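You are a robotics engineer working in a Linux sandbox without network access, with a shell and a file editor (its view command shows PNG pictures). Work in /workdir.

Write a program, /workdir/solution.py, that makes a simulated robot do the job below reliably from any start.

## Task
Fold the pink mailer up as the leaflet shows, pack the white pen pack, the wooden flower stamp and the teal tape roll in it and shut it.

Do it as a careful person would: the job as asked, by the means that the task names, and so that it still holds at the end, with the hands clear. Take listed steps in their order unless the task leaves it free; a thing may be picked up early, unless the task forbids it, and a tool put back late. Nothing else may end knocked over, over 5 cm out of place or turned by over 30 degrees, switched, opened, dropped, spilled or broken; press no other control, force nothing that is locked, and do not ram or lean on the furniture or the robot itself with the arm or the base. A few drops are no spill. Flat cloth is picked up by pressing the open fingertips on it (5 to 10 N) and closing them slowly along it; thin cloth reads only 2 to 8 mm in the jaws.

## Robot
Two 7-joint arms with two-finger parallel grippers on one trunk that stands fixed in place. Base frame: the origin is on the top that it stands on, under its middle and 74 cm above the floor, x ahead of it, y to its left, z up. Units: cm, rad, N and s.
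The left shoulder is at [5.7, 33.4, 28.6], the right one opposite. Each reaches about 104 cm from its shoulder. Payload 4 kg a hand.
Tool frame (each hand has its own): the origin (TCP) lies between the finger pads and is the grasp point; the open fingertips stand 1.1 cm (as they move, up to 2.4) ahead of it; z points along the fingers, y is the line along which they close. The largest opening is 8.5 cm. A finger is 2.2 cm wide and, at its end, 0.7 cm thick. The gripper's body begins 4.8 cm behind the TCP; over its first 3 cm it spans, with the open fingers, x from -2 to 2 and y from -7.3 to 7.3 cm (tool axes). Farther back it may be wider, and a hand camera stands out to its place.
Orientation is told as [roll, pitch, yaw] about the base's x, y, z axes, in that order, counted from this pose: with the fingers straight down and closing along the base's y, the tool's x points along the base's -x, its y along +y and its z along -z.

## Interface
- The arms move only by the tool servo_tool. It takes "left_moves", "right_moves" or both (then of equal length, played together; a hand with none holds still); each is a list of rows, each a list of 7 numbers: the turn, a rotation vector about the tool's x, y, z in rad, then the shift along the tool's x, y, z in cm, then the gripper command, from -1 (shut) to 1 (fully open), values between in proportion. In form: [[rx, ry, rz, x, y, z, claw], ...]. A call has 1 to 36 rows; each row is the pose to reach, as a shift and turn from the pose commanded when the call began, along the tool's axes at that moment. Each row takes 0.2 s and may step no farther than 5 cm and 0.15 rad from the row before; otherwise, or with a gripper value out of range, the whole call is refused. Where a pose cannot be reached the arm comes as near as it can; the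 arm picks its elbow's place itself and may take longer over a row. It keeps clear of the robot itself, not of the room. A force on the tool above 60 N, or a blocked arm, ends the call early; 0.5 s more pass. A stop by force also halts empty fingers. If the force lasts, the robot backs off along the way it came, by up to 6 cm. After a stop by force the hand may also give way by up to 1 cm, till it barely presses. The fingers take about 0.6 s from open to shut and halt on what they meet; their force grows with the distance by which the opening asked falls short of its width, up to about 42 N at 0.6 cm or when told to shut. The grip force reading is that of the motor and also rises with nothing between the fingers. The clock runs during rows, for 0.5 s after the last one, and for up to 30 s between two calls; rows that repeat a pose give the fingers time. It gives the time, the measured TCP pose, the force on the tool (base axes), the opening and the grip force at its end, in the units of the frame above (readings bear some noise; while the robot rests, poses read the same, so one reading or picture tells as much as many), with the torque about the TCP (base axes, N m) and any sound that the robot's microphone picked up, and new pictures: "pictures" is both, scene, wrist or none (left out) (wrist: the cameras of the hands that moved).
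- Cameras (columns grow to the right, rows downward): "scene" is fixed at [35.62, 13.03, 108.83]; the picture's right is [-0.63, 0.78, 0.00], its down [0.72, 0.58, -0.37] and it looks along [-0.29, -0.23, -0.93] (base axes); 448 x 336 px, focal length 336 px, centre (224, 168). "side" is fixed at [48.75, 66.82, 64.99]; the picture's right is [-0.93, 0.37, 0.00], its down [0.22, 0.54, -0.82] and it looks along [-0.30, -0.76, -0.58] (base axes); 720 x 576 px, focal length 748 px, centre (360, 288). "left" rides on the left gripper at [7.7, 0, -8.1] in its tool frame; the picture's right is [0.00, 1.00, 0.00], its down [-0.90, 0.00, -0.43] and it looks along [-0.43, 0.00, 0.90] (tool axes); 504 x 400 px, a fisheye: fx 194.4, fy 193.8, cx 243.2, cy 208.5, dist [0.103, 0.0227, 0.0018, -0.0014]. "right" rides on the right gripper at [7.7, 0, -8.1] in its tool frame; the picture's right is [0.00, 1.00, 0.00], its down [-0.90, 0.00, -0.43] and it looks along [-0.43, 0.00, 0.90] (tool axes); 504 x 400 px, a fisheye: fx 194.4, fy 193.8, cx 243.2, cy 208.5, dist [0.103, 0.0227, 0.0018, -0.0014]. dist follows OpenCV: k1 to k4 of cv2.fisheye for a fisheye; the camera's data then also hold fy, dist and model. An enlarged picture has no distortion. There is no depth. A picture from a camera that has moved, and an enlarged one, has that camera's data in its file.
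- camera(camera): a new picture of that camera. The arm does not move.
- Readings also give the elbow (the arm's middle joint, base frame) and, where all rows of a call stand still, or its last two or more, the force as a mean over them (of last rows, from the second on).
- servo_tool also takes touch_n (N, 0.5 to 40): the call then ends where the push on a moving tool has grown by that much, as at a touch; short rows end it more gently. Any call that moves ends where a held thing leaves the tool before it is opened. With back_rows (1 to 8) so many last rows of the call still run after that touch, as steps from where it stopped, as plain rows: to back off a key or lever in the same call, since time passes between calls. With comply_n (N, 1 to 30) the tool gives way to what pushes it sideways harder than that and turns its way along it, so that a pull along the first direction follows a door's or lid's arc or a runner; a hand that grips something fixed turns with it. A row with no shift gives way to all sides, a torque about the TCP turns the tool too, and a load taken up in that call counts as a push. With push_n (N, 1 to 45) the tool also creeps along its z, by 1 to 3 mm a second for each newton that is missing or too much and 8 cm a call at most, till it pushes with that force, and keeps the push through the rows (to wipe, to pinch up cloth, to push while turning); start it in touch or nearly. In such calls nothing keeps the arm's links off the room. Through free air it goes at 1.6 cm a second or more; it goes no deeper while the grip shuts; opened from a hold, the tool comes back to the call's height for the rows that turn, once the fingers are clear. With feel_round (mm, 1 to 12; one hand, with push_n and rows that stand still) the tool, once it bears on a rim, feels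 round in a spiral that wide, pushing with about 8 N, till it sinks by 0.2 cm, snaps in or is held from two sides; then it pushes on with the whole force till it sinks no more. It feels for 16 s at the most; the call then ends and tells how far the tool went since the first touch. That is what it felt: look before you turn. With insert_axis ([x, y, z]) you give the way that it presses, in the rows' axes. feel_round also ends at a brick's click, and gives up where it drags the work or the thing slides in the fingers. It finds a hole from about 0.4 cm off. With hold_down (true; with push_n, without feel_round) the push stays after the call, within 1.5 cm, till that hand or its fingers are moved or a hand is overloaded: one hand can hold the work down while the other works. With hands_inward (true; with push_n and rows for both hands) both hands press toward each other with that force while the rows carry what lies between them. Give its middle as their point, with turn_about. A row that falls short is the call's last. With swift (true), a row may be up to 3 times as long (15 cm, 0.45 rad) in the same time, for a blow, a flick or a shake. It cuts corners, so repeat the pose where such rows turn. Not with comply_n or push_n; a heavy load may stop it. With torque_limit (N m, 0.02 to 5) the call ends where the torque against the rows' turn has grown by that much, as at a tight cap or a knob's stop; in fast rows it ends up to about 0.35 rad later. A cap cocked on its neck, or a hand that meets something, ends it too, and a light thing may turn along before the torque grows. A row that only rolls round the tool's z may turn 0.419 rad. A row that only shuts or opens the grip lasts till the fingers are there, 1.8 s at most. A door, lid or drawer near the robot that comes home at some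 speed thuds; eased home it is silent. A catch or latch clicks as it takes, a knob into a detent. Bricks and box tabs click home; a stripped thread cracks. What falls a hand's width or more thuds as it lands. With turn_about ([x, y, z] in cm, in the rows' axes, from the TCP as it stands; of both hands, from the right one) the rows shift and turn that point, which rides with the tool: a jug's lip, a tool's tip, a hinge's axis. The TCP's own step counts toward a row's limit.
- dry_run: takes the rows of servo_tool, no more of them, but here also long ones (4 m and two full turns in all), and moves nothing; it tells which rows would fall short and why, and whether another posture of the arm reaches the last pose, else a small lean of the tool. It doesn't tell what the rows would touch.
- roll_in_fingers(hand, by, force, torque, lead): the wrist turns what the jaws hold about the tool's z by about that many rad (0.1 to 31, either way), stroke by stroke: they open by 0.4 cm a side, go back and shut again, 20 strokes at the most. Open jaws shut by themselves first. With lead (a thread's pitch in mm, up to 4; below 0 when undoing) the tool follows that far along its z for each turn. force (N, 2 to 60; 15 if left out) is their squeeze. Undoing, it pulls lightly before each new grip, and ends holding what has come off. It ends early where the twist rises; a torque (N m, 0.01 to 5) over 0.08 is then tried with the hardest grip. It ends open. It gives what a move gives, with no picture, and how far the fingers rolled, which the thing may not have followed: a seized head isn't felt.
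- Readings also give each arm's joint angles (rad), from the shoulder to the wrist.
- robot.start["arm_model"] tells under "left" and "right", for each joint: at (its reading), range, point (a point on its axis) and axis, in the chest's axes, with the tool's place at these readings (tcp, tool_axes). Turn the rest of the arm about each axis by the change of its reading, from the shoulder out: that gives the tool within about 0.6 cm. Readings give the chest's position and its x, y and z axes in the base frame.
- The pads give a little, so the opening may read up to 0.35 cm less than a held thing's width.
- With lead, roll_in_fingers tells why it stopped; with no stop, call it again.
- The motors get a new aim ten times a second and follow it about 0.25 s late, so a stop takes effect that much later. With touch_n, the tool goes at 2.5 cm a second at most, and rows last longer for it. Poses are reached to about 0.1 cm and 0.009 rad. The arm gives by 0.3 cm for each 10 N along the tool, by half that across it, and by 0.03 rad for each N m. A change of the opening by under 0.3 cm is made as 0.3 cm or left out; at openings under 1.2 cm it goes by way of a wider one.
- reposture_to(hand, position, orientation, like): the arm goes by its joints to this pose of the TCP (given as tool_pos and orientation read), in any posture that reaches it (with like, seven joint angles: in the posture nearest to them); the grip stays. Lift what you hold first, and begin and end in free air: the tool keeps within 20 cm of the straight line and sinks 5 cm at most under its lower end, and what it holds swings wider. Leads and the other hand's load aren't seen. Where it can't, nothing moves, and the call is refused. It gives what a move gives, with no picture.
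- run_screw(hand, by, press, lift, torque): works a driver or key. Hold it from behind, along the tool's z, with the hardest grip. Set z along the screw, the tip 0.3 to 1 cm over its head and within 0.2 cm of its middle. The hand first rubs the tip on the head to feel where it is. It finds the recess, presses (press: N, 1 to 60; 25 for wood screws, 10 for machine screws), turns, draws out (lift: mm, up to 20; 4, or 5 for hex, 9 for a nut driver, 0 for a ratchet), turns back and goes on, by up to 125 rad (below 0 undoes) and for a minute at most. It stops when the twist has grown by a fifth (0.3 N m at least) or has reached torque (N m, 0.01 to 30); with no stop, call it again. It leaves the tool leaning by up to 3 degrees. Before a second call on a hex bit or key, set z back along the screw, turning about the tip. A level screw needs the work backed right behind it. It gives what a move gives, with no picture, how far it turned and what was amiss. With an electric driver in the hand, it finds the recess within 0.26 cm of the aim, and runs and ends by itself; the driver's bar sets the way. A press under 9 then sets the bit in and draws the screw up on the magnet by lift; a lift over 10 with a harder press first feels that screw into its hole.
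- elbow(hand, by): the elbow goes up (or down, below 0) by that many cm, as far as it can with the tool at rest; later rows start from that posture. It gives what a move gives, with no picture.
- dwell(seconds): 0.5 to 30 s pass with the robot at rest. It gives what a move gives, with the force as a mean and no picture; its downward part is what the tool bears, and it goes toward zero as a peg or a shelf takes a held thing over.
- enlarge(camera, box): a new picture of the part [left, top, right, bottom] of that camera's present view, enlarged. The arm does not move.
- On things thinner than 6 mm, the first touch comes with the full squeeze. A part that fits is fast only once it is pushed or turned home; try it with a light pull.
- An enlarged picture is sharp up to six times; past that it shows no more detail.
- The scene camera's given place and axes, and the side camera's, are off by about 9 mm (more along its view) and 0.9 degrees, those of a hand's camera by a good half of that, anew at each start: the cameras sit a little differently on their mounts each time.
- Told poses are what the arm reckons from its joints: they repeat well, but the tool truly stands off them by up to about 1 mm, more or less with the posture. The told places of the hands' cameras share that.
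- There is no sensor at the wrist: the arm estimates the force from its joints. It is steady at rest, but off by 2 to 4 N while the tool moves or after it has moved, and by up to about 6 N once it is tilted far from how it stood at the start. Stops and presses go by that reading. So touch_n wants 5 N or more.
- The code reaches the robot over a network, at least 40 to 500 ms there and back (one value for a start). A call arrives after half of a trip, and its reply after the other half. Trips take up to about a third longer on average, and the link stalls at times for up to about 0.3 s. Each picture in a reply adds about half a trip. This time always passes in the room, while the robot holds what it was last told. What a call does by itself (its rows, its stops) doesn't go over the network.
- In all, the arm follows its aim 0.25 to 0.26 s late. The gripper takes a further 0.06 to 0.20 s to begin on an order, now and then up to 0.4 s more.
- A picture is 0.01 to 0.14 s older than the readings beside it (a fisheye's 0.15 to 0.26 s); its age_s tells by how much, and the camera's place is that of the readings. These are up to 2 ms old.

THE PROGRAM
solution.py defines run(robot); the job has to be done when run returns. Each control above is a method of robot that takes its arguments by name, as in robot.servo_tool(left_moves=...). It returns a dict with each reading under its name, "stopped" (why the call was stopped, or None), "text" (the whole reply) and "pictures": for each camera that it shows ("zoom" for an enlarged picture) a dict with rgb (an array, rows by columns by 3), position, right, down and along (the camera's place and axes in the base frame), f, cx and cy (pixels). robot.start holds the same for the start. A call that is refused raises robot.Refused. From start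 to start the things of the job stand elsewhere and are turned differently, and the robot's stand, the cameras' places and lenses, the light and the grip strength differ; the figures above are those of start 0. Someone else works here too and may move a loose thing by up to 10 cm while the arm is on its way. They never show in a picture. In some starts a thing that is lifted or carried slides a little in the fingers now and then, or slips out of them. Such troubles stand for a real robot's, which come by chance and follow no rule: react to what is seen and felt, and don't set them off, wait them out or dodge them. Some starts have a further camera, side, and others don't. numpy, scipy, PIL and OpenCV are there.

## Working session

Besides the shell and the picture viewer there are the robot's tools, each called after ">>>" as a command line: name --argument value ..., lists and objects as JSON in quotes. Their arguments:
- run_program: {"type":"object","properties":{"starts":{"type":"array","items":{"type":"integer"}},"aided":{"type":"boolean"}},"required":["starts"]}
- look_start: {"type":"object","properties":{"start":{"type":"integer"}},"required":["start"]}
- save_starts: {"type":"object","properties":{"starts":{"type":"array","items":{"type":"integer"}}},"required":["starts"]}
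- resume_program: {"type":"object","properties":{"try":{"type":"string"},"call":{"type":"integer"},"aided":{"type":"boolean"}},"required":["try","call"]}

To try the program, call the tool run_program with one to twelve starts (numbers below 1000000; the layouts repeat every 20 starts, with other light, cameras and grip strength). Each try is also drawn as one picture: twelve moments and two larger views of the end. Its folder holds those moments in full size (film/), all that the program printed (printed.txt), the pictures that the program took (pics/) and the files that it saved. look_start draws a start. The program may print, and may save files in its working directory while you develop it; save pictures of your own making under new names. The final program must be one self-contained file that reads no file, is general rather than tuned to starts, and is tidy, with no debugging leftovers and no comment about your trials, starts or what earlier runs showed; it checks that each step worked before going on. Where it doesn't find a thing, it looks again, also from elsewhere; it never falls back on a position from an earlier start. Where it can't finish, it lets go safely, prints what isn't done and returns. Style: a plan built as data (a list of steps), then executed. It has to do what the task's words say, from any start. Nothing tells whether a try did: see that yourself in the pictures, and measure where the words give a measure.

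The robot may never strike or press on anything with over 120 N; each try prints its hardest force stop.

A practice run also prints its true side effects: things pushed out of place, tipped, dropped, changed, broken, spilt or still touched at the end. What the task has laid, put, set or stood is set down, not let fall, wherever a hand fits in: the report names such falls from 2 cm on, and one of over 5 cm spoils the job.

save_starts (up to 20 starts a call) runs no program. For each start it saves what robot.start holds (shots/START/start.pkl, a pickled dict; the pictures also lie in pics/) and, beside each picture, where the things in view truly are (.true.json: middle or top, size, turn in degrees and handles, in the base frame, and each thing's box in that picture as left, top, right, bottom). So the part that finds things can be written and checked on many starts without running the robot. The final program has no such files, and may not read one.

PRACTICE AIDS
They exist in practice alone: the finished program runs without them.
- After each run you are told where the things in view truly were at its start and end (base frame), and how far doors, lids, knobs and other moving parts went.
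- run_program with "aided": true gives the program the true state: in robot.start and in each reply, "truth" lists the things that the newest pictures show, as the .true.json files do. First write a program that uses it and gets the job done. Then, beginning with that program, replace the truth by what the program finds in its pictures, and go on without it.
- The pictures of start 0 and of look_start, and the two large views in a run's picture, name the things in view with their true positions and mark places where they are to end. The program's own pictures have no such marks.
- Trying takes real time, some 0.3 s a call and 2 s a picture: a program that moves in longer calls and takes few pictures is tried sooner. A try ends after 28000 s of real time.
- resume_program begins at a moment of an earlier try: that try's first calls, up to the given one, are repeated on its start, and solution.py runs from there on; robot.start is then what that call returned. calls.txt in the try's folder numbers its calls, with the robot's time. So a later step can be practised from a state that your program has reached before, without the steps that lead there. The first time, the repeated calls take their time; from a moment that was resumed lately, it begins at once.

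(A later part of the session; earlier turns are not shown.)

>>> run_program --starts '[200,201,202,203,204,205,212,215,217,218]' --aided true

```text
start 200: the program ran to its end; ended at 10 s after 10 calls; force stops 0; side effects: none; picture: runs/055_start200/film.png
truly, at the start (base frame, cm): pink mailer middle [10.1, -16.1, 0.2], turned 94.0 degrees; white pen pack middle [5.1, 19.5, 1.8], turned 92.0 degrees; pink mailer inside top [9.7, -16.2, 0.3], turned 94.0 degrees; wooden flower stamp middle [18.0, 17.9, 1.8], turned -178.0 degrees; teal tape roll middle [25.5, 21.7, 1.7], turned 92.0 degrees; pink mailer front wall middle [18.8, -15.5, 0.2], turned to -0.0 degrees (shut 90.0, open 0.0); pink mailer right front ear middle [17.9, -4.3, 0.2], turned to -0.0 degrees (shut 90.0, open 0.0); pink mailer left front ear middle [19.5, -26.8, 0.2], turned to -0.0 degrees (shut 90.0, open 0.0); pink mailer right outer wall middle [9.1, -3.2, 0.2], turned to -0.0 degrees (shut 90.0, open 0.0)
truly, at the end (base frame, cm): pink mailer middle [10.1, -16.1, 0.2], turned 94.0 degrees; white pen pack middle [5.1, 19.5, 1.8], turned 92.0 degrees; pink mailer inside top [9.7, -16.2, 0.3], turned 94.0 degrees; wooden flower stamp middle [18.0, 17.9, 1.8], turned -178.0 degrees; teal tape roll middle [25.5, 21.7, 1.7], turned 92.0 degrees; pink mailer left front ear middle [19.5, -26.8, 0.2], turned to -0.0 degrees (shut 90.0, open 0.0); pink mailer front wall middle [18.8, -15.5, 0.2], turned to -0.0 degrees (shut 90.0, open 0.0); pink mailer right front ear middle [17.9, -4.3, 0.2], turned to -0.0 degrees (shut 90.0, open 0.0); pink mailer left outer wall middle [11.0, -29.1, 0.2], turned to -0.0 degrees (shut 90.0, open 0.0); pink mailer left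 wall top middle [11.3, -33.1, 0.2], turned to 0.0 degrees (shut 90.0, open 0.0); order board middle [13.1, 19.7, 0.5], turned 92.0 degrees; pink mailer left inner wall middle [11.6, -37.0, 0.2], turned to 0.0 degrees (shut 90.0, open 0.0); pink mailer right inner wall middle [8.6, 4.7, 0.2], turned to 0.0 degrees (shut 90.0, open 0.0); pink mailer right wall top middle [8.8, 0.8, 0.2], turned to 0.0 degrees (shut 90.0, open 0.0); pink mailer right outer wall middle [9.1, -3.2, 0.2], turned to -0.0 degrees (shut 90.0, open 0.0); pink mailer left back ear middle [2.3, -28.0, 0.2], turned to 0.0 degrees (shut 90.0, open 0.0)
truly, parts that move: pink mailer front wall turns from 90 (shut) to 0 (open) degrees: -0 at the start, -0 to -0 on the way, -0 at the end; pink mailer right front ear turns from 90 (shut) to 0 (open) degrees: -0 at the start, -0 to -0 on the way, -0 at the end; pink mailer left front ear turns from 90 (shut) to 0 (open) degrees: -0 at the start, -0 to -0 on the way, -0 at the end; pink mailer right outer wall turns from 90 (shut) to 0 (open) degrees: -0 at the start, -0 to -0 on the way, -0 at the end; pink mailer left outer wall turns from 90 (shut) to 0 (open) degrees: -0 at the start, -0 to -0 on the way, -0 at the end; pink mailer left wall top turns from 90 (shut) to 0 (open) degrees: 0 at the start, 0 to 0 on the way, 0 at the end; pink mailer left inner wall turns from 90 (shut) to 0 (open) degrees: 0 at the start, 0 to 0 on the way, 0 at the end; pink mailer left back ear turns from 90 (shut) to 0 (open) degrees: 0 at the start, 0 to 0 on the way, 0 at the end

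start 201: the program ran to its end; ended at 11 s after 10 calls; force stops 0; side effects: none; picture: runs/055_start201/film.png
truly, at the start (base frame, cm): pink mailer middle [24.4, -22.8, 0.2], turned 100.0 degrees; white pen pack middle [8.0, 16.2, 1.8], turned 82.0 degrees; pink mailer inside top [24.0, -22.9, 0.3], turned 100.0 degrees; wooden flower stamp middle [20.4, 12.4, 1.8], turned 172.0 degrees; teal tape roll middle [28.5, 14.7, 1.7], turned 82.0 degrees; pink mailer right front ear middle [31.0, -10.2, 0.2], turned to -0.0 degrees (shut 90.0, open 0.0); pink mailer left front ear middle [34.9, -32.4, 0.2], turned to -0.0 degrees (shut 90.0, open 0.0); pink mailer right inner wall middle [20.8, -2.2, 0.2], turned to 0.0 degrees (shut 90.0, open 0.0); pink mailer front wall middle [33.1, -21.3, 0.2], turned to -0.0 degrees (shut 90.0, open 0.0); pink mailer right wall top middle [21.5, -6.1, 0.2], turned to 0.0 degrees (shut 90.0, open 0.0); order board middle [15.9, 15.1, 0.5], turned 82.0 degrees; pink mailer right outer wall middle [22.2, -10.0, 0.2], turned to -0.0 degrees (shut 90.0, open 0.0); pink mailer left outer wall middle [26.7, -35.6, 0.2], turned to -0.0 degrees (shut 90.0, open 0.0); pink mailer left wall top middle [27.4, -39.5, 0.2], turned to 0.0 degrees (shut 90.0, open 0.0); pink mailer left inner wall middle [28.0, -43.4, 0.2], turned to 0.0 degrees (shut 90.0, open 0.0); pink mailer left back ear middle [17.9, -35.4, 0.2], turned to 0.0 degrees (shut 90.0, open 0.0)
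truly, at the end (base frame, cm): pink mailer middle [24.4, -22.8, 0.2], turned 100.0 degrees; white pen pack middle [8.0, 16.2, 1.8], turned 82.0 degrees; pink mailer inside top [24.0, -22.9, 0.3], turned 100.0 degrees; wooden flower stamp middle [20.4, 12.4, 1.8], turned 172.0 degrees; teal tape roll middle [28.5, 14.7, 1.7], turned 82.0 degrees; pink mailer front wall middle [33.1, -21.3, 0.2], turned to -0.0 degrees (shut 90.0, open 0.0); pink mailer left front ear middle [34.9, -32.4, 0.2], turned to -0.0 degrees (shut 90.0, open 0.0); pink mailer left outer wall middle [26.7, -35.6, 0.2], turned to -0.0 degrees (shut 90.0, open 0.0); pink mailer left wall top middle [27.4, -39.5, 0.2], turned to 0.0 degrees (shut 90.0, open 0.0); pink mailer right inner wall middle [20.8, -2.2, 0.2], turned to 0.0 degrees (shut 90.0, open 0.0); pink mailer right front ear middle [31.0, -10.2, 0.2], turned to -0.0 degrees (shut 90.0, open 0.0); pink mailer back wall middle [15.7, -24.3, 0.2], turned to -0.0 degrees (shut 90.0, open 0.0); pink mailer left back ear middle [17.9, -35.4, 0.2], turned to 0.0 degrees (shut 90.0, open 0.0); order board middle [15.9, 15.1, 0.5], turned 82.0 degrees; pink mailer right wall top middle [21.5, -6.1, 0.2], turned to 0.0 degrees (shut 90.0, open 0.0); pink mailer left inner wall middle [28.0, -43.4, 0.2], turned to 0.0 degrees (shut 90.0, open 0.0)
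truly, parts that move: pink mailer right front ear turns from 90 (shut) to 0 (open) degrees: -0 at the start, -0 to -0 on the way, -0 at the end; pink mailer left front ear turns from 90 (shut) to 0 (open) degrees: -0 at the start, -0 to -0 on the way, -0 at the end; pink mailer right inner wall turns from 90 (shut) to 0 (open) degrees: 0 at the start, 0 to 0 on the way, 0 at the end; pink mailer front wall turns from 90 (shut) to 0 (open) degrees: -0 at the start, -0 to -0 on the way, -0 at the end; pink mailer right wall top turns from 90 (shut) to 0 (open) degrees: 0 at the start, 0 to 0 on the way, 0 at the end; pink mailer right outer wall turns from 90 (shut) to 0 (open) degrees: -0 at the start, -0 to -0 on the way, -0 at the end; pink mailer left outer wall turns from 90 (shut) to 0 (open) degrees: -0 at the start, -0 to -0 on the way, -0 at the end; pink mailer left wall top turns from 90 (shut) to 0 (open) degrees: 0 at the start, 0 to 0 on the way, 0 at the end

start 202: the program ran to its end; ended at 20 s after 10 calls; force stops 0; side effects: none; picture: runs/055_start202/film.png
truly, at the start (base frame, cm): pink mailer middle [22.9, -7.5, 0.2], turned 24.0 degrees; white pen pack middle [39.6, 27.8, 1.8], turned 35.0 degrees; pink mailer inside top [22.7, -7.1, 0.3], turned 24.0 degrees; wooden flower stamp middle [45.2, 16.2, 1.8], turned 125.0 degrees; teal tape roll middle [52.4, 11.8, 1.7], turned 35.0 degrees; pink mailer right front ear middle [36.7, -10.8, 0.2], turned to -0.0 degrees (shut 90.0, open 0.0); pink mailer right inner wall middle [41.9, 1.0, 0.2], turned to 0.0 degrees (shut 90.0, open 0.0); pink mailer right wall top middle [38.4, -0.6, 0.2], turned to 0.0 degrees (shut 90.0, open 0.0); pink mailer right outer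 wall middle [34.7, -2.2, 0.2], turned to -0.0 degrees (shut 90.0, open 0.0); pink mailer front wall middle [26.5, -15.5, 0.2], turned to -0.0 degrees (shut 90.0, open 0.0); order board middle [44.1, 21.3, 0.5], turned 35.0 degrees; pink mailer right back ear middle [29.6, 5.0, 0.2], turned to 0.0 degrees (shut 90.0, open 0.0); pink mailer back wall middle [19.3, 0.5, 0.2], turned to -0.0 degrees (shut 90.0, open 0.0); pink mailer right lid wing middle [25.7, 12.8, 0.2], turned to 0.0 degrees (shut 90.0, open 0.0); yellow t-shirt middle [26.4, 45.8, 2.2], its own corners (two of the hem, then the upper outer ends) [[31.6, 43.9, 0.3], [25.7, 45.6, 0.2], [28.4, 52.4, 0.1], [21.4, 34.5, 0.1]], the middle of its top edge [20.7, 46.5, 0.2], 22% lying open; pink mailer left front ear middle [16.1, -20.0, 0.2], turned to -0.0 degrees (shut 90.0, open 0.0)
truly, at the end (base frame, cm): pink mailer middle [22.9, -7.5, 0.2], turned 24.0 degrees; white pen pack middle [39.6, 27.8, 1.8], turned 35.0 degrees; pink mailer inside top [22.7, -7.1, 0.3], turned 24.0 degrees; wooden flower stamp middle [45.2, 16.2, 1.8], turned 125.0 degrees; teal tape roll middle [52.4, 11.8, 1.7], turned 35.0 degrees; pink mailer right back ear middle [29.6, 5.0, 0.2], turned to 0.0 degrees (shut 90.0, open 0.0); pink mailer right lid wing middle [25.7, 12.8, 0.2], turned to 0.0 degrees (shut 90.0, open 0.0); pink mailer right outer wall middle [34.7, -2.2, 0.2], turned to -0.0 degrees (shut 90.0, open 0.0); pink mailer right wall top middle [38.4, -0.6, 0.2], turned to 0.0 degrees (shut 90.0, open 0.0); pink mailer front wall middle [26.5, -15.5, 0.2], turned to -0.0 degrees (shut 90.0, open 0.0); pink mailer right inner wall middle [41.9, 1.0, 0.2], turned to 0.0 degrees (shut 90.0, open 0.0); pink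 mailer back wall middle [19.3, 0.5, 0.2], turned to -0.0 degrees (shut 90.0, open 0.0); pink mailer right front ear middle [36.7, -10.8, 0.2], turned to -0.0 degrees (shut 90.0, open 0.0); pink mailer lid middle [15.7, 8.4, 0.2], turned to -0.0 degrees (shut 90.0, open 0.0); pink mailer left front ear middle [16.1, -20.0, 0.2], turned to -0.0 degrees (shut 90.0, open 0.0); order board middle [44.1, 21.3, 0.5], turned 35.0 degrees
truly, parts that move: pink mailer right front ear turns from 90 (shut) to 0 (open) degrees: -0 at the start, -0 to -0 on the way, -0 at the end; pink mailer right inner wall turns from 90 (shut) to 0 (open) degrees: 0 at the start, 0 to 0 on the way, 0 at the end; pink mailer right wall top turns from 90 (shut) to 0 (open) degrees: 0 at the start, 0 to 0 on the way, 0 at the end; pink mailer right outer wall turns from 90 (shut) to 0 (open) degrees: -0 at the start, -0 to -0 on the way, -0 at the end; pink mailer front wall turns from 90 (shut) to 0 (open) degrees: -0 at the start, -0 to -0 on the way, -0 at the end; pink mailer right back ear turns from 90 (shut) to 0 (open) degrees: 0 at the start, 0 to 0 on the way, 0 at the end; pink mailer back wall turns from 90 (shut) to 0 (open) degrees: -0 at the start, -0 to -0 on the way, -0 at the end; pink mailer right lid wing turns from 90 (shut) to 0 (open) degrees: 0 at the start, 0 to 0 on the way, 0 at the end

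start 203: the program ran to its end; ended at 19 s after 10 calls; force stops 0; side effects: none; picture: runs/055_start203/film.png
truly, at the start (base frame, cm): pink mailer middle [14.6, -15.4, 0.2], turned 54.0 degrees; white pen pack middle [1.2, 18.6, 1.8], turned 92.0 degrees; pink mailer inside top [14.2, -15.1, 0.3], turned 54.0 degrees; wooden flower stamp middle [14.1, 17.2, 1.8], turned -178.0 degrees; teal tape roll middle [21.6, 21.0, 1.7], turned 92.0 degrees; pink mailer right front ear middle [28.2, -11.3, 0.2], turned to -0.0 degrees (shut 90.0, open 0.0); pink mailer front wall middle [21.7, -20.5, 0.2], turned to -0.0 degrees (shut 90.0, open 0.0); pink mailer right wall top middle [24.5, -1.6, 0.2], turned to 0.0 degrees (shut 90.0, open 0.0); pink mailer right inner wall middle [26.8, 1.6, 0.2], turned to 0.0 degrees (shut 90.0, open 0.0); pink mailer right outer wall middle [22.2, -4.8, 0.2], turned to -0.0 degrees (shut 90.0, open 0.0)
truly, at the end (base frame, cm): pink mailer middle [14.6, -15.4, 0.2], turned 54.0 degrees; white pen pack middle [1.2, 18.6, 1.8], turned 92.0 degrees; pink mailer inside top [14.2, -15.1, 0.3], turned 54.0 degrees; wooden flower stamp middle [14.1, 17.2, 1.8], turned -178.0 degrees; teal tape roll middle [21.6, 21.0, 1.7], turned 92.0 degrees; pink mailer right inner wall middle [26.8, 1.6, 0.2], turned to 0.0 degrees (shut 90.0, open 0.0); pink mailer front wall middle [21.7, -20.5, 0.2], turned to -0.0 degrees (shut 90.0, open 0.0); pink mailer right wall top middle [24.5, -1.6, 0.2], turned to 0.0 degrees (shut 90.0, open 0.0); pink mailer right front ear middle [28.2, -11.3, 0.2], turned to -0.0 degrees (shut 90.0, open 0.0); pink mailer right outer wall middle [22.2, -4.8, 0.2], turned to -0.0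 degrees (shut 90.0, open 0.0); pink mailer left front ear middle [15.0, -29.6, 0.2], turned to -0.0 degrees (shut 90.0, open 0.0); pink mailer right back ear middle [14.1, -1.2, 0.2], turned to 0.0 degrees (shut 90.0, open 0.0); pink mailer left outer wall middle [7.0, -25.9, 0.2], turned to -0.0 degrees (shut 90.0, open 0.0); order board middle [9.2, 19.0, 0.5], turned 92.0 degrees; pink mailer right lid wing middle [6.9, 3.6, 0.2], turned to 0.0 degrees (shut 90.0, open 0.0); pink mailer left wall top middle [4.6, -29.2, 0.2], turned to 0.0 degrees (shut 90.0, open 0.0)
truly, parts that move: pink mailer right front ear turns from 90 (shut) to 0 (open) degrees: -0 at the start, -0 to -0 on the way, -0 at the end; pink mailer front wall turns from 90 (shut) to 0 (open) degrees: -0 at the start, -0 to -0 on the way, -0 at the end; pink mailer right wall top turns from 90 (shut) to 0 (open) degrees: 0 at the start, 0 to 0 on the way, 0 at the end; pink mailer right inner wall turns from 90 (shut) to 0 (open) degrees: 0 at the start, 0 to 0 on the way, 0 at the end; pink mailer right outer wall turns from 90 (shut) to 0 (open) degrees: -0 at the start, -0 to -0 on the way, -0 at the end; pink mailer left front ear turns from 90 (shut) to 0 (open) degrees: -0 at the start, -0 to -0 on the way, -0 at the end; pink mailer left outer wall turns from 90 (shut) to 0 (open) degrees: -0 at the start, -0 to -0 on the way, -0 at the end; pink mailer left wall top turns from 90 (shut) to 0 (open) degrees: 0 at the start, 0 to 0 on the way, 0 at the end

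start 204: the program ran to its end; ended at 8 s after 10 calls; force stops 0; side effects: none; picture: runs/055_start204/film.png
truly, at the start (base frame, cm): pink mailer middle [21.9, -23.5, 0.2], turned 102.0 degrees; white pen pack middle [7.0, 16.0, 1.8], turned 93.0 degrees; pink mailer inside top [21.5, -23.6, 0.3], turned 102.0 degrees; wooden flower stamp middle [19.8, 14.6, 1.8], turned -177.0 degrees; teal tape roll middle [27.4, 18.5, 1.7], turned 93.0 degrees; pink mailer left front ear middle [32.6, -32.8, 0.2], turned to -0.0 degrees (shut 90.0, open 0.0); pink mailer front wall middle [30.5, -21.7, 0.2], turned to -0.0 degrees (shut 90.0, open 0.0); pink mailer right front ear middle [28.0, -10.7, 0.2], turned to -0.0 degrees (shut 90.0, open 0.0); pink mailer left outer wall middle [24.5, -36.3, 0.2], turned to -0.0 degrees (shut 90.0, open 0.0); pink mailer right inner wall middle [17.6, -3.1, 0.2], turned to 0.0 degrees (shut 90.0, open 0.0); pink mailer left wall top middle [25.3, -40.2, 0.2], turned to 0.0 degrees (shut 90.0, open 0.0); order board middle [14.9, 16.4, 0.5], turned 93.0 degrees; pink mailer right wall top middle [18.4, -6.9, 0.2], turned to 0.0 degrees (shut 90.0, open 0.0); pink mailer left inner wall middle [26.1, -44.0, 0.2], turned to 0.0 degrees (shut 90.0, open 0.0); pink mailer right outer wall middle [19.2, -10.8, 0.2], turned to -0.0 degrees (shut 90.0, open 0.0)
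truly, at the end (base frame, cm): pink mailer middle [21.9, -23.5, 0.2], turned 102.0 degrees; white pen pack middle [7.0, 16.0, 1.8], turned 93.0 degrees; pink mailer inside top [21.5, -23.6, 0.3], turned 102.0 degrees; wooden flower stamp middle [19.8, 14.6, 1.8], turned -177.0 degrees; teal tape roll middle [27.4, 18.5, 1.7], turned 93.0 degrees; pink mailer front wall middle [30.5, -21.7, 0.2], turned to -0.0 degrees (shut 90.0, open 0.0); pink mailer left front ear middle [32.6, -32.8, 0.2], turned to -0.0 degrees (shut 90.0, open 0.0); pink mailer left outer wall middle [24.5, -36.3, 0.2], turned to -0.0 degrees (shut 90.0, open 0.0); pink mailer left wall top middle [25.3, -40.2, 0.2], turned to 0.0 degrees (shut 90.0, open 0.0); pink mailer right front ear middle [28.0, -10.7, 0.2], turned to -0.0 degrees (shut 90.0, open 0.0); pink mailer right inner wall middle [17.6, -3.1, 0.2], turned to 0.0 degrees (shut 90.0, open 0.0); pink mailer back wall middle [13.2, -25.3, 0.2], turned to -0.0 degrees (shut 90.0, open 0.0); order board middle [14.9, 16.4, 0.5], turned 93.0 degrees; pink mailer left inner wall middle [26.1, -44.0, 0.2], turned to 0.0 degrees (shut 90.0, open 0.0); pink mailer left back ear middle [15.7, -36.3, 0.2], turned to 0.0 degrees (shut 90.0, open 0.0); pink mailer right outer wall middle [19.2, -10.8, 0.2], turned to -0.0 degrees (shut 90.0, open 0.0)
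truly, parts that move: pink mailer left front ear turns from 90 (shut) to 0 (open) degrees: -0 at the start, -0 to -0 on the way, -0 at the end; pink mailer front wall turns from 90 (shut) to 0 (open) degrees: -0 at the start, -0 to -0 on the way, -0 at the end; pink mailer right front ear turns from 90 (shut) to 0 (open) degrees: -0 at the start, -0 to -0 on the way, -0 at the end; pink mailer left outer wall turns from 90 (shut) to 0 (open) degrees: -0 at the start, -0 to -0 on the way, -0 at the end; pink mailer right inner wall turns from 90 (shut) to 0 (open) degrees: 0 at the start, 0 to 0 on the way, 0 at the end; pink mailer left wall top turns from 90 (shut) to 0 (open) degrees: 0 at the start, 0 to 0 on the way, 0 at the end; pink mailer right wall top turns from 90 (shut) to 0 (open) degrees: 0 at the start, 0 to 0 on the way, 0 at the end; pink mailer left inner wall turns from 90 (shut) to 0 (open) degrees: 0 at the start, 0 to 0 on the way, 0 at the end

start 205: the program ran to its end; ended at 10 s after 10 calls; force stops 0; side effects: none; picture: runs/055_start205/film.png
truly, at the start (base frame, cm): pink mailer middle [20.2, -19.2, 0.2], turned 70.0 degrees; white pen pack middle [8.3, 13.9, 1.8], turned 98.0 degrees; pink mailer inside top [19.9, -19.1, 0.3], turned 70.0 degrees; wooden flower stamp middle [21.3, 13.6, 1.8], turned -172.0 degrees; teal tape roll middle [28.4, 18.1, 1.7], turned 98.0 degrees; pink mailer right inner wall middle [27.4, 0.4, 0.2], turned to 0.0 degrees (shut 90.0, open 0.0); pink mailer right wall top middle [26.1, -3.3, 0.2], turned to 0.0 degrees (shut 90.0, open 0.0); pink mailer right front ear middle [32.2, -11.6, 0.2], turned to -0.0 degrees (shut 90.0, open 0.0); pink mailer right outer wall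 middle [24.7, -7.0, 0.2], turned to -0.0 degrees (shut 90.0, open 0.0); pink mailer front wall middle [28.5, -22.2, 0.2], turned to -0.0 degrees (shut 90.0, open 0.0); order board middle [16.2, 15.0, 0.5], turned 98.0 degrees; pink mailer left front ear middle [24.5, -32.8, 0.2], turned to -0.0 degrees (shut 90.0, open 0.0); pink mailer right back ear middle [16.0, -5.6, 0.2], turned to 0.0 degrees (shut 90.0, open 0.0)
truly, at the end (base frame, cm): pink mailer middle [20.2, -19.2, 0.2], turned 70.0 degrees; white pen pack middle [8.3, 13.9, 1.8], turned 98.0 degrees; pink mailer inside top [19.9, -19.1, 0.3], turned 70.0 degrees; wooden flower stamp middle [21.3, 13.6, 1.8], turned -172.0 degrees; teal tape roll middle [28.4, 18.1, 1.7], turned 98.0 degrees; pink mailer front wall middle [28.5, -22.2, 0.2], turned to -0.0 degrees (shut 90.0, open 0.0); pink mailer right inner wall middle [27.4, 0.4, 0.2], turned to 0.0 degrees (shut 90.0, open 0.0); pink mailer left front ear middle [24.5, -32.8, 0.2], turned to -0.0 degrees (shut 90.0, open 0.0); pink mailer right wall top middle [26.1, -3.3, 0.2], turned to 0.0 degrees (shut 90.0, open 0.0); pink mailer right front ear middle [32.2, -11.6, 0.2], turned to -0.0 degrees (shut 90.0, open 0.0); pink mailer right outer wall middle [24.7, -7.0, 0.2], turned to -0.0 degrees (shut 90.0, open 0.0); order board middle [16.2, 15.0, 0.5], turned 98.0 degrees; pink mailer left outer wall middle [15.7, -31.4, 0.2], turned to -0.0 degrees (shut 90.0, open 0.0); pink mailer left wall top middle [14.4, -35.2, 0.2], turned to 0.0 degrees (shut 90.0, open 0.0); pink mailer right back ear middle [16.0, -5.6, 0.2], turned to 0.0 degrees (shut 90.0, open 0.0); pink mailer back wall middle [12.0, -16.2, 0.2], turned to -0.0 degrees (shut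 90.0, open 0.0)
truly, parts that move: pink mailer right inner wall turns from 90 (shut) to 0 (open) degrees: 0 at the start, 0 to 0 on the way, 0 at the end; pink mailer right wall top turns from 90 (shut) to 0 (open) degrees: 0 at the start, 0 to 0 on the way, 0 at the end; pink mailer right front ear turns from 90 (shut) to 0 (open) degrees: -0 at the start, -0 to -0 on the way, -0 at the end; pink mailer right outer wall turns from 90 (shut) to 0 (open) degrees: -0 at the start, -0 to -0 on the way, -0 at the end; pink mailer front wall turns from 90 (shut) to 0 (open) degrees: -0 at the start, -0 to -0 on the way, -0 at the end; pink mailer left front ear turns from 90 (shut) to 0 (open) degrees: -0 at the start, -0 to -0 on the way, -0 at the end; pink mailer right back ear turns from 90 (shut) to 0 (open) degrees: 0 at the start, 0 to 0 on the way, 0 at the end; pink mailer left outer wall turns from 90 (shut) to 0 (open) degrees: -0 at the start, -0 to -0 on the way, -0 at the end

start 212: the program ran to its end; ended at 24 s after 10 calls; force stops 0; side effects: none; picture: runs/055_start212/film.png
truly, at the start (base frame, cm): pink mailer middle [19.3, -5.6, 0.2], turned 23.0 degrees; white pen pack middle [58.1, 21.6, 1.8], turned -110.0 degrees; pink mailer inside top [19.2, -5.2, 0.3], turned 23.0 degrees; wooden flower stamp middle [46.7, 27.7, 1.8], turned -20.0 degrees; teal tape roll middle [38.3, 27.0, 1.7], turned -109.0 degrees; pink mailer right inner wall middle [38.5, 2.6, 0.2], turned to 0.0 degrees (shut 90.0, open 0.0); pink mailer right front ear middle [33.1, -9.1, 0.2], turned to -0.0 degrees (shut 90.0, open 0.0); pink mailer right wall top middle [35.0, 1.1, 0.2], turned to 0.0 degrees (shut 90.0, open 0.0); pink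 mailer right outer wall middle [31.3, -0.5, 0.2], turned to -0.0 degrees (shut 90.0, open 0.0); yellow t-shirt middle [26.4, 45.7, 2.2], its own corners (two of the hem, then the upper outer ends) [[31.6, 43.8, 0.3], [25.7, 45.6, 0.2], [28.5, 52.4, 0.1], [21.4, 34.5, 0.1]], the middle of its top edge [20.7, 46.5, 0.2], 22% lying open; order board middle [50.6, 24.3, 0.5], turned -110.0 degrees; pink mailer right back ear middle [26.3, 6.8, 0.2], turned to 0.0 degrees (shut 90.0, open 0.0); pink mailer front wall middle [22.8, -13.7, 0.2], turned to -0.0 degrees (shut 90.0, open 0.0); pink mailer back wall middle [15.9, 2.5, 0.2], turned to -0.0 degrees (shut 90.0, open 0.0); pink mailer right lid wing middle [22.5, 14.6, 0.2], turned to 0.0 degrees (shut 90.0, open 0.0); pink mailer left front ear middle [12.4, -18.0, 0.2], turned to -0.0 degrees (shut 90.0, open 0.0)
truly, at the end (base frame, cm): pink mailer middle [19.3, -5.6, 0.2], turned 23.0 degrees; white pen pack middle [58.1, 21.6, 1.8], turned -110.0 degrees; pink mailer inside top [19.2, -5.2, 0.3], turned 23.0 degrees; wooden flower stamp middle [46.7, 27.7, 1.8], turned -20.0 degrees; teal tape roll middle [38.3, 27.0, 1.7], turned -109.0 degrees; pink mailer right back ear middle [26.3, 6.8, 0.2], turned to 0.0 degrees (shut 90.0, open 0.0); pink mailer right wall top middle [35.0, 1.1, 0.2], turned to 0.0 degrees (shut 90.0, open 0.0); pink mailer right inner wall middle [38.5, 2.6, 0.2], turned to 0.0 degrees (shut 90.0, open 0.0); pink mailer right outer wall middle [31.3, -0.5, 0.2], turned to -0.0 degrees (shut 90.0, open 0.0); pink mailer right lid wing middle [22.5, 14.6, 0.2], turned to 0.0 degrees (shut 90.0, open 0.0); pink mailer front wall middle [22.8, -13.7, 0.2], turned to -0.0 degrees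 (shut 90.0, open 0.0); pink mailer right front ear middle [33.1, -9.1, 0.2], turned to -0.0 degrees (shut 90.0, open 0.0); pink mailer back wall middle [15.9, 2.5, 0.2], turned to -0.0 degrees (shut 90.0, open 0.0); pink mailer lid middle [12.5, 10.4, 0.2], turned to -0.0 degrees (shut 90.0, open 0.0); pink mailer left front ear middle [12.4, -18.0, 0.2], turned to -0.0 degrees (shut 90.0, open 0.0); order board middle [50.6, 24.3, 0.5], turned -110.0 degrees
truly, parts that move: pink mailer right inner wall turns from 90 (shut) to 0 (open) degrees: 0 at the start, 0 to 0 on the way, 0 at the end; pink mailer right front ear turns from 90 (shut) to 0 (open) degrees: -0 at the start, -0 to -0 on the way, -0 at the end; pink mailer right wall top turns from 90 (shut) to 0 (open) degrees: 0 at the start, 0 to 0 on the way, 0 at the end; pink mailer right outer wall turns from 90 (shut) to 0 (open) degrees: -0 at the start, -0 to -0 on the way, -0 at the end; pink mailer right back ear turns from 90 (shut) to 0 (open) degrees: 0 at the start, 0 to 0 on the way, 0 at the end; pink mailer front wall turns from 90 (shut) to 0 (open) degrees: -0 at the start, -0 to -0 on the way, -0 at the end; pink mailer back wall turns from 90 (shut) to 0 (open) degrees: -0 at the start, -0 to -0 on the way, -0 at the end; pink mailer right lid wing turns from 90 (shut) to 0 (open) degrees: 0 at the start, 0 to 0 on the way, 0 at the end

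start 215: the program ran to its end; ended at 11 s after 10 calls; force stops 0; side effects: none; picture: runs/055_start215/film.png
truly, at the start (base frame, cm): pink mailer middle [24.4, -12.3, 0.2], turned 27.0 degrees; white pen pack middle [39.1, 27.5, 1.8], turned 50.0 degrees; pink mailer inside top [24.2, -12.0, 0.3], turned 27.0 degrees; wooden flower stamp middle [47.7, 17.8, 1.8], turned 140.0 degrees; teal tape roll middle [55.8, 15.6, 1.7], turned 50.0 degrees; pink mailer right front ear middle [38.3, -15.0, 0.2], turned to -0.0 degrees (shut 90.0, open 0.0); order board middle [45.2, 22.4, 0.5], turned 50.0 degrees; pink mailer right outer wall middle [36.0, -6.5, 0.2], turned to -0.0 degrees (shut 90.0, open 0.0); pink mailer right wall top middle [39.5, -4.7, 0.2], turned to 0.0 degrees (shut 90.0, open 0.0); pink mailer right inner wall middle [43.0, -2.9, 0.2], turned to 0.0 degrees (shut 90.0, open 0.0); pink mailer front wall middle [28.3, -20.1, 0.2], turned to -0.0 degrees (shut 90.0, open 0.0); pink mailer right back ear middle [30.5, 0.5, 0.2], turned to 0.0 degrees (shut 90.0, open 0.0); pink mailer right lid wing middle [26.2, 8.1, 0.2], turned to 0.0 degrees (shut 90.0, open 0.0); pink mailer back wall middle [20.4, -4.4, 0.2], turned to -0.0 degrees (shut 90.0, open 0.0); pink mailer left front ear middle [18.2, -25.1, 0.2], turned to -0.0 degrees (shut 90.0, open 0.0); yellow t-shirt middle [26.4, 45.7, 2.2], its own corners (two of the hem, then the upper outer ends) [[31.6, 43.8, 0.3], [25.7, 45.6, 0.2], [28.5, 52.4, 0.1], [21.4, 34.5, 0.1]], the middle of its top edge [20.7, 46.5, 0.2], 22% lying open
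truly, at the end (base frame, cm): pink mailer middle [24.4, -12.3, 0.2], turned 27.0 degrees; white pen pack middle [39.1, 27.5, 1.8], turned 50.0 degrees; pink mailer inside top [24.2, -12.0, 0.3], turned 27.0 degrees; wooden flower stamp middle [47.7, 17.8, 1.8], turned 140.0 degrees; teal tape roll middle [55.8, 15.6, 1.7], turned 50.0 degrees; pink mailer right lid wing middle [26.2, 8.1, 0.2], turned to 0.0 degrees (shut 90.0, open 0.0); pink mailer front wall middle [28.3, -20.1, 0.2], turned to -0.0 degrees (shut 90.0, open 0.0); pink mailer right back ear middle [30.5, 0.5, 0.2], turned to 0.0 degrees (shut 90.0, open 0.0); pink mailer right front ear middle [38.3, -15.0, 0.2], turned to -0.0 degrees (shut 90.0, open 0.0); pink mailer left front ear middle [18.2, -25.1, 0.2], turned to -0.0 degrees (shut 90.0, open 0.0); pink mailer right wall top middle [39.5, -4.7, 0.2], turned to 0.0 degrees (shut 90.0, open 0.0); pink mailer right outer wall middle [36.0, -6.5, 0.2], turned to -0.0 degrees (shut 90.0, open 0.0); pink mailer right inner wall middle [43.0, -2.9, 0.2], turned to 0.0 degrees (shut 90.0, open 0.0); pink mailer lid middle [16.5, 3.3, 0.2], turned to -0.0 degrees (shut 90.0, open 0.0); pink mailer back wall middle [20.4, -4.4, 0.2], turned to -0.0 degrees (shut 90.0, open 0.0); order board middle [45.2, 22.4, 0.5], turned 50.0 degrees
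truly, parts that move: pink mailer right front ear turns from 90 (shut) to 0 (open) degrees: -0 at the start, -0 to -0 on the way, -0 at the end; pink mailer right outer wall turns from 90 (shut) to 0 (open) degrees: -0 at the start, -0 to -0 on the way, -0 at the end; pink mailer right wall top turns from 90 (shut) to 0 (open) degrees: 0 at the start, 0 to 0 on the way, 0 at the end; pink mailer right inner wall turns from 90 (shut) to 0 (open) degrees: 0 at the start, 0 to 0 on the way, 0 at the end; pink mailer front wall turns from 90 (shut) to 0 (open) degrees: -0 at the start, -0 to -0 on the way, -0 at the end; pink mailer right back ear turns from 90 (shut) to 0 (open) degrees: 0 at the start, 0 to 0 on the way, 0 at the end; pink mailer right lid wing turns from 90 (shut) to 0 (open) degrees: 0 at the start, 0 to 0 on the way, 0 at the end; pink mailer back wall turns from 90 (shut) to 0 (open) degrees: -0 at the start, -0 to -0 on the way, -0 at the end

start 217: the program ran to its end; ended at 7 s after 10 calls; force stops 0; side effects: none; picture: runs/055_start217/film.png
truly, at the start (base frame, cm): pink mailer middle [24.4, -18.8, 0.2], turned 120.0 degrees; white pen pack middle [7.4, 19.0, 1.8], turned 85.0 degrees; pink mailer inside top [24.0, -19.0, 0.3], turned 120.0 degrees; wooden flower stamp middle [19.9, 15.8, 1.8], turned 175.0 degrees; teal tape roll middle [27.9, 18.6, 1.7], turned 85.0 degrees; pink mailer left front ear middle [37.5, -24.2, 0.2], turned to -0.0 degrees (shut 90.0, open 0.0); pink mailer front wall middle [32.0, -14.4, 0.2], turned to -0.0 degrees (shut 90.0, open 0.0); pink mailer left outer wall middle [30.8, -30.0, 0.2], turned to -0.0 degrees (shut 90.0, open 0.0); pink mailer left wall top middle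 [32.8, -33.5, 0.2], turned to 0.0 degrees (shut 90.0, open 0.0); pink mailer left inner wall middle [34.7, -36.9, 0.2], turned to 0.0 degrees (shut 90.0, open 0.0); pink mailer right front ear middle [26.3, -4.7, 0.2], turned to -0.0 degrees (shut 90.0, open 0.0); pink mailer left back ear middle [22.5, -32.8, 0.2], turned to 0.0 degrees (shut 90.0, open 0.0); pink mailer back wall middle [16.7, -23.1, 0.2], turned to -0.0 degrees (shut 90.0, open 0.0); pink mailer right outer wall middle [17.9, -7.5, 0.2], turned to -0.0 degrees (shut 90.0, open 0.0); order board middle [15.4, 18.3, 0.5], turned 85.0 degrees; pink mailer right wall top middle [15.9, -4.0, 0.2], turned to 0.0 degrees (shut 90.0, open 0.0)
truly, at the end (base frame, cm): pink mailer middle [24.4, -18.8, 0.2], turned 120.0 degrees; white pen pack middle [7.4, 19.0, 1.8], turned 85.0 degrees; pink mailer inside top [24.0, -19.0, 0.3], turned 120.0 degrees; wooden flower stamp middle [19.9, 15.8, 1.8], turned 175.0 degrees; teal tape roll middle [27.9, 18.6, 1.7], turned 85.0 degrees; pink mailer left outer wall middle [30.8, -30.0, 0.2], turned to -0.0 degrees (shut 90.0, open 0.0); pink mailer left front ear middle [37.5, -24.2, 0.2], turned to -0.0 degrees (shut 90.0, open 0.0); pink mailer left wall top middle [32.8, -33.5, 0.2], turned to 0.0 degrees (shut 90.0, open 0.0); pink mailer left inner wall middle [34.7, -36.9, 0.2], turned to 0.0 degrees (shut 90.0, open 0.0); pink mailer front wall middle [32.0, -14.4, 0.2], turned to -0.0 degrees (shut 90.0, open 0.0); pink mailer left back ear middle [22.5, -32.8, 0.2], turned to 0.0 degrees (shut 90.0, open 0.0); pink mailer right front ear middle [26.3, -4.7, 0.2], turned to -0.0 degrees (shut 90.0, open 0.0); pink mailer back wall middle [16.7, -23.1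, 0.2], turned to -0.0 degrees (shut 90.0, open 0.0); order board middle [15.4, 18.3, 0.5], turned 85.0 degrees; pink mailer right inner wall middle [14.0, -0.7, 0.2], turned to 0.0 degrees (shut 90.0, open 0.0); pink mailer right wall top middle [15.9, -4.0, 0.2], turned to 0.0 degrees (shut 90.0, open 0.0)
truly, parts that move: pink mailer left front ear turns from 90 (shut) to 0 (open) degrees: -0 at the start, -0 to -0 on the way, -0 at the end; pink mailer front wall turns from 90 (shut) to 0 (open) degrees: -0 at the start, -0 to -0 on the way, -0 at the end; pink mailer left outer wall turns from 90 (shut) to 0 (open) degrees: -0 at the start, -0 to -0 on the way, -0 at the end; pink mailer left wall top turns from 90 (shut) to 0 (open) degrees: 0 at the start, 0 to 0 on the way, 0 at the end; pink mailer left inner wall turns from 90 (shut) to 0 (open) degrees: 0 at the start, 0 to 0 on the way, 0 at the end; pink mailer right front ear turns from 90 (shut) to 0 (open) degrees: -0 at the start, -0 to -0 on the way, -0 at the end; pink mailer left back ear turns from 90 (shut) to 0 (open) degrees: 0 at the start, 0 to 0 on the way, 0 at the end; pink mailer back wall turns from 90 (shut) to 0 (open) degrees: -0 at the start, -0 to -0 on the way, -0 at the end

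start 218: the program ran to its end; ended at 23 s after 10 calls; force stops 0; side effects: none; picture: runs/055_start218/film.png
truly, at the start (base frame, cm): pink mailer middle [19.2, -3.5, 0.2], turned 39.0 degrees; white pen pack middle [54.0, 21.0, 1.8], turned -121.0 degrees; pink mailer inside top [18.9, -3.2, 0.3], turned 39.0 degrees; wooden flower stamp middle [44.1, 29.3, 1.8], turned -31.0 degrees; teal tape roll middle [35.7, 30.3, 1.7], turned -121.0 degrees; pink mailer right front ear middle [33.4, -3.1, 0.2], turned to -0.0 degrees (shut 90.0, open 0.0); pink mailer right wall top middle [32.4, 7.2, 0.2], turned to 0.0 degrees (shut 90.0, open 0.0); pink mailer right outer wall middle [29.3, 4.7, 0.2], turned to -0.0 degrees (shut 90.0, open 0.0); pink mailer right inner wall middle [35.4, 9.7, 0.2], turned to 0.0 degrees (shut 90.0, open 0.0); yellow t-shirt middle [26.4, 45.8, 2.2], its own corners (two of the hem, then the upper outer ends) [[31.6, 43.9, 0.3], [25.7, 45.6, 0.2], [28.4, 52.4, 0.1], [21.4, 34.5, 0.1]], the middle of its top edge [20.7, 46.5, 0.2], 22% lying open; pink mailer front wall middle [24.7, -10.3, 0.2], turned to -0.0 degrees (shut 90.0, open 0.0); pink mailer right back ear middle [22.5, 10.3, 0.2], turned to 0.0 degrees (shut 90.0, open 0.0); order board middle [47.2, 25.1, 0.5], turned -121.0 degrees; pink mailer back wall middle [13.6, 3.4, 0.2], turned to -0.0 degrees (shut 90.0, open 0.0); pink mailer right lid wing middle [16.7, 16.9, 0.2], turned to 0.0 degrees (shut 90.0, open 0.0); pink mailer left front ear middle [15.9, -17.3, 0.2], turned to -0.0 degrees (shut 90.0, open 0.0)
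truly, at the end (base frame, cm): pink mailer middle [19.2, -3.5, 0.2], turned 39.0 degrees; white pen pack middle [54.0, 21.0, 1.8], turned -121.0 degrees; pink mailer inside top [18.9, -3.2, 0.3], turned 39.0 degrees; wooden flower stamp middle [44.1, 29.3, 1.8], turned -31.0 degrees; teal tape roll middle [35.7, 30.3, 1.7], turned -121.0 degrees; pink mailer right wall top middle [32.4, 7.2, 0.2], turned to 0.0 degrees (shut 90.0, open 0.0); pink mailer right inner wall middle [35.4, 9.7, 0.2], turned to 0.0 degrees (shut 90.0, open 0.0); pink mailer right outer wall middle [29.3, 4.7, 0.2], turned to -0.0 degrees (shut 90.0, open 0.0); pink mailer right back ear middle [22.5, 10.3, 0.2], turned to 0.0 degrees (shut 90.0, open 0.0); pink mailer right front ear middle [33.4, -3.1, 0.2], turned to -0.0 degrees (shut 90.0, open 0.0); pink mailer front wall middle [24.7, -10.3, 0.2], turned to -0.0 degrees (shut 90.0, open 0.0); pink mailer right lid wing middle [16.7, 16.9, 0.2], turned to 0.0 degrees (shut 90.0, open 0.0); pink mailer left front ear middle [15.9, -17.3, 0.2], turned to -0.0 degrees (shut 90.0, open 0.0); pink mailer back wall middle [13.6, 3.4, 0.2], turned to -0.0 degrees (shut 90.0, open 0.0); order board middle [47.2, 25.1, 0.5], turned -121.0 degrees; pink mailer lid middle [8.2, 10.1, 0.2], turned to -0.0 degrees (shut 90.0, open 0.0)
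truly, parts that move: pink mailer right front ear turns from 90 (shut) to 0 (open) degrees: -0 at the start, -0 to -0 on the way, -0 at the end; pink mailer right wall top turns from 90 (shut) to 0 (open) degrees: 0 at the start, 0 to 0 on the way, 0 at the end; pink mailer right outer wall turns from 90 (shut) to 0 (open) degrees: -0 at the start, -0 to -0 on the way, -0 at the end; pink mailer right inner wall turns from 90 (shut) to 0 (open) degrees: 0 at the start, 0 to 0 on the way, 0 at the end; pink mailer front wall turns from 90 (shut) to 0 (open) degrees: -0 at the start, -0 to -0 on the way, -0 at the end; pink mailer right back ear turns from 90 (shut) to 0 (open) degrees: 0 at the start, 0 to 0 on the way, 0 at the end; pink mailer back wall turns from 90 (shut) to 0 (open) degrees: -0 at the start, -0 to -0 on the way, -0 at the end; pink mailer right lid wing turns from 90 (shut) to 0 (open) degrees: 0 at the start, 0 to 0 on the way, 0 at the end
```

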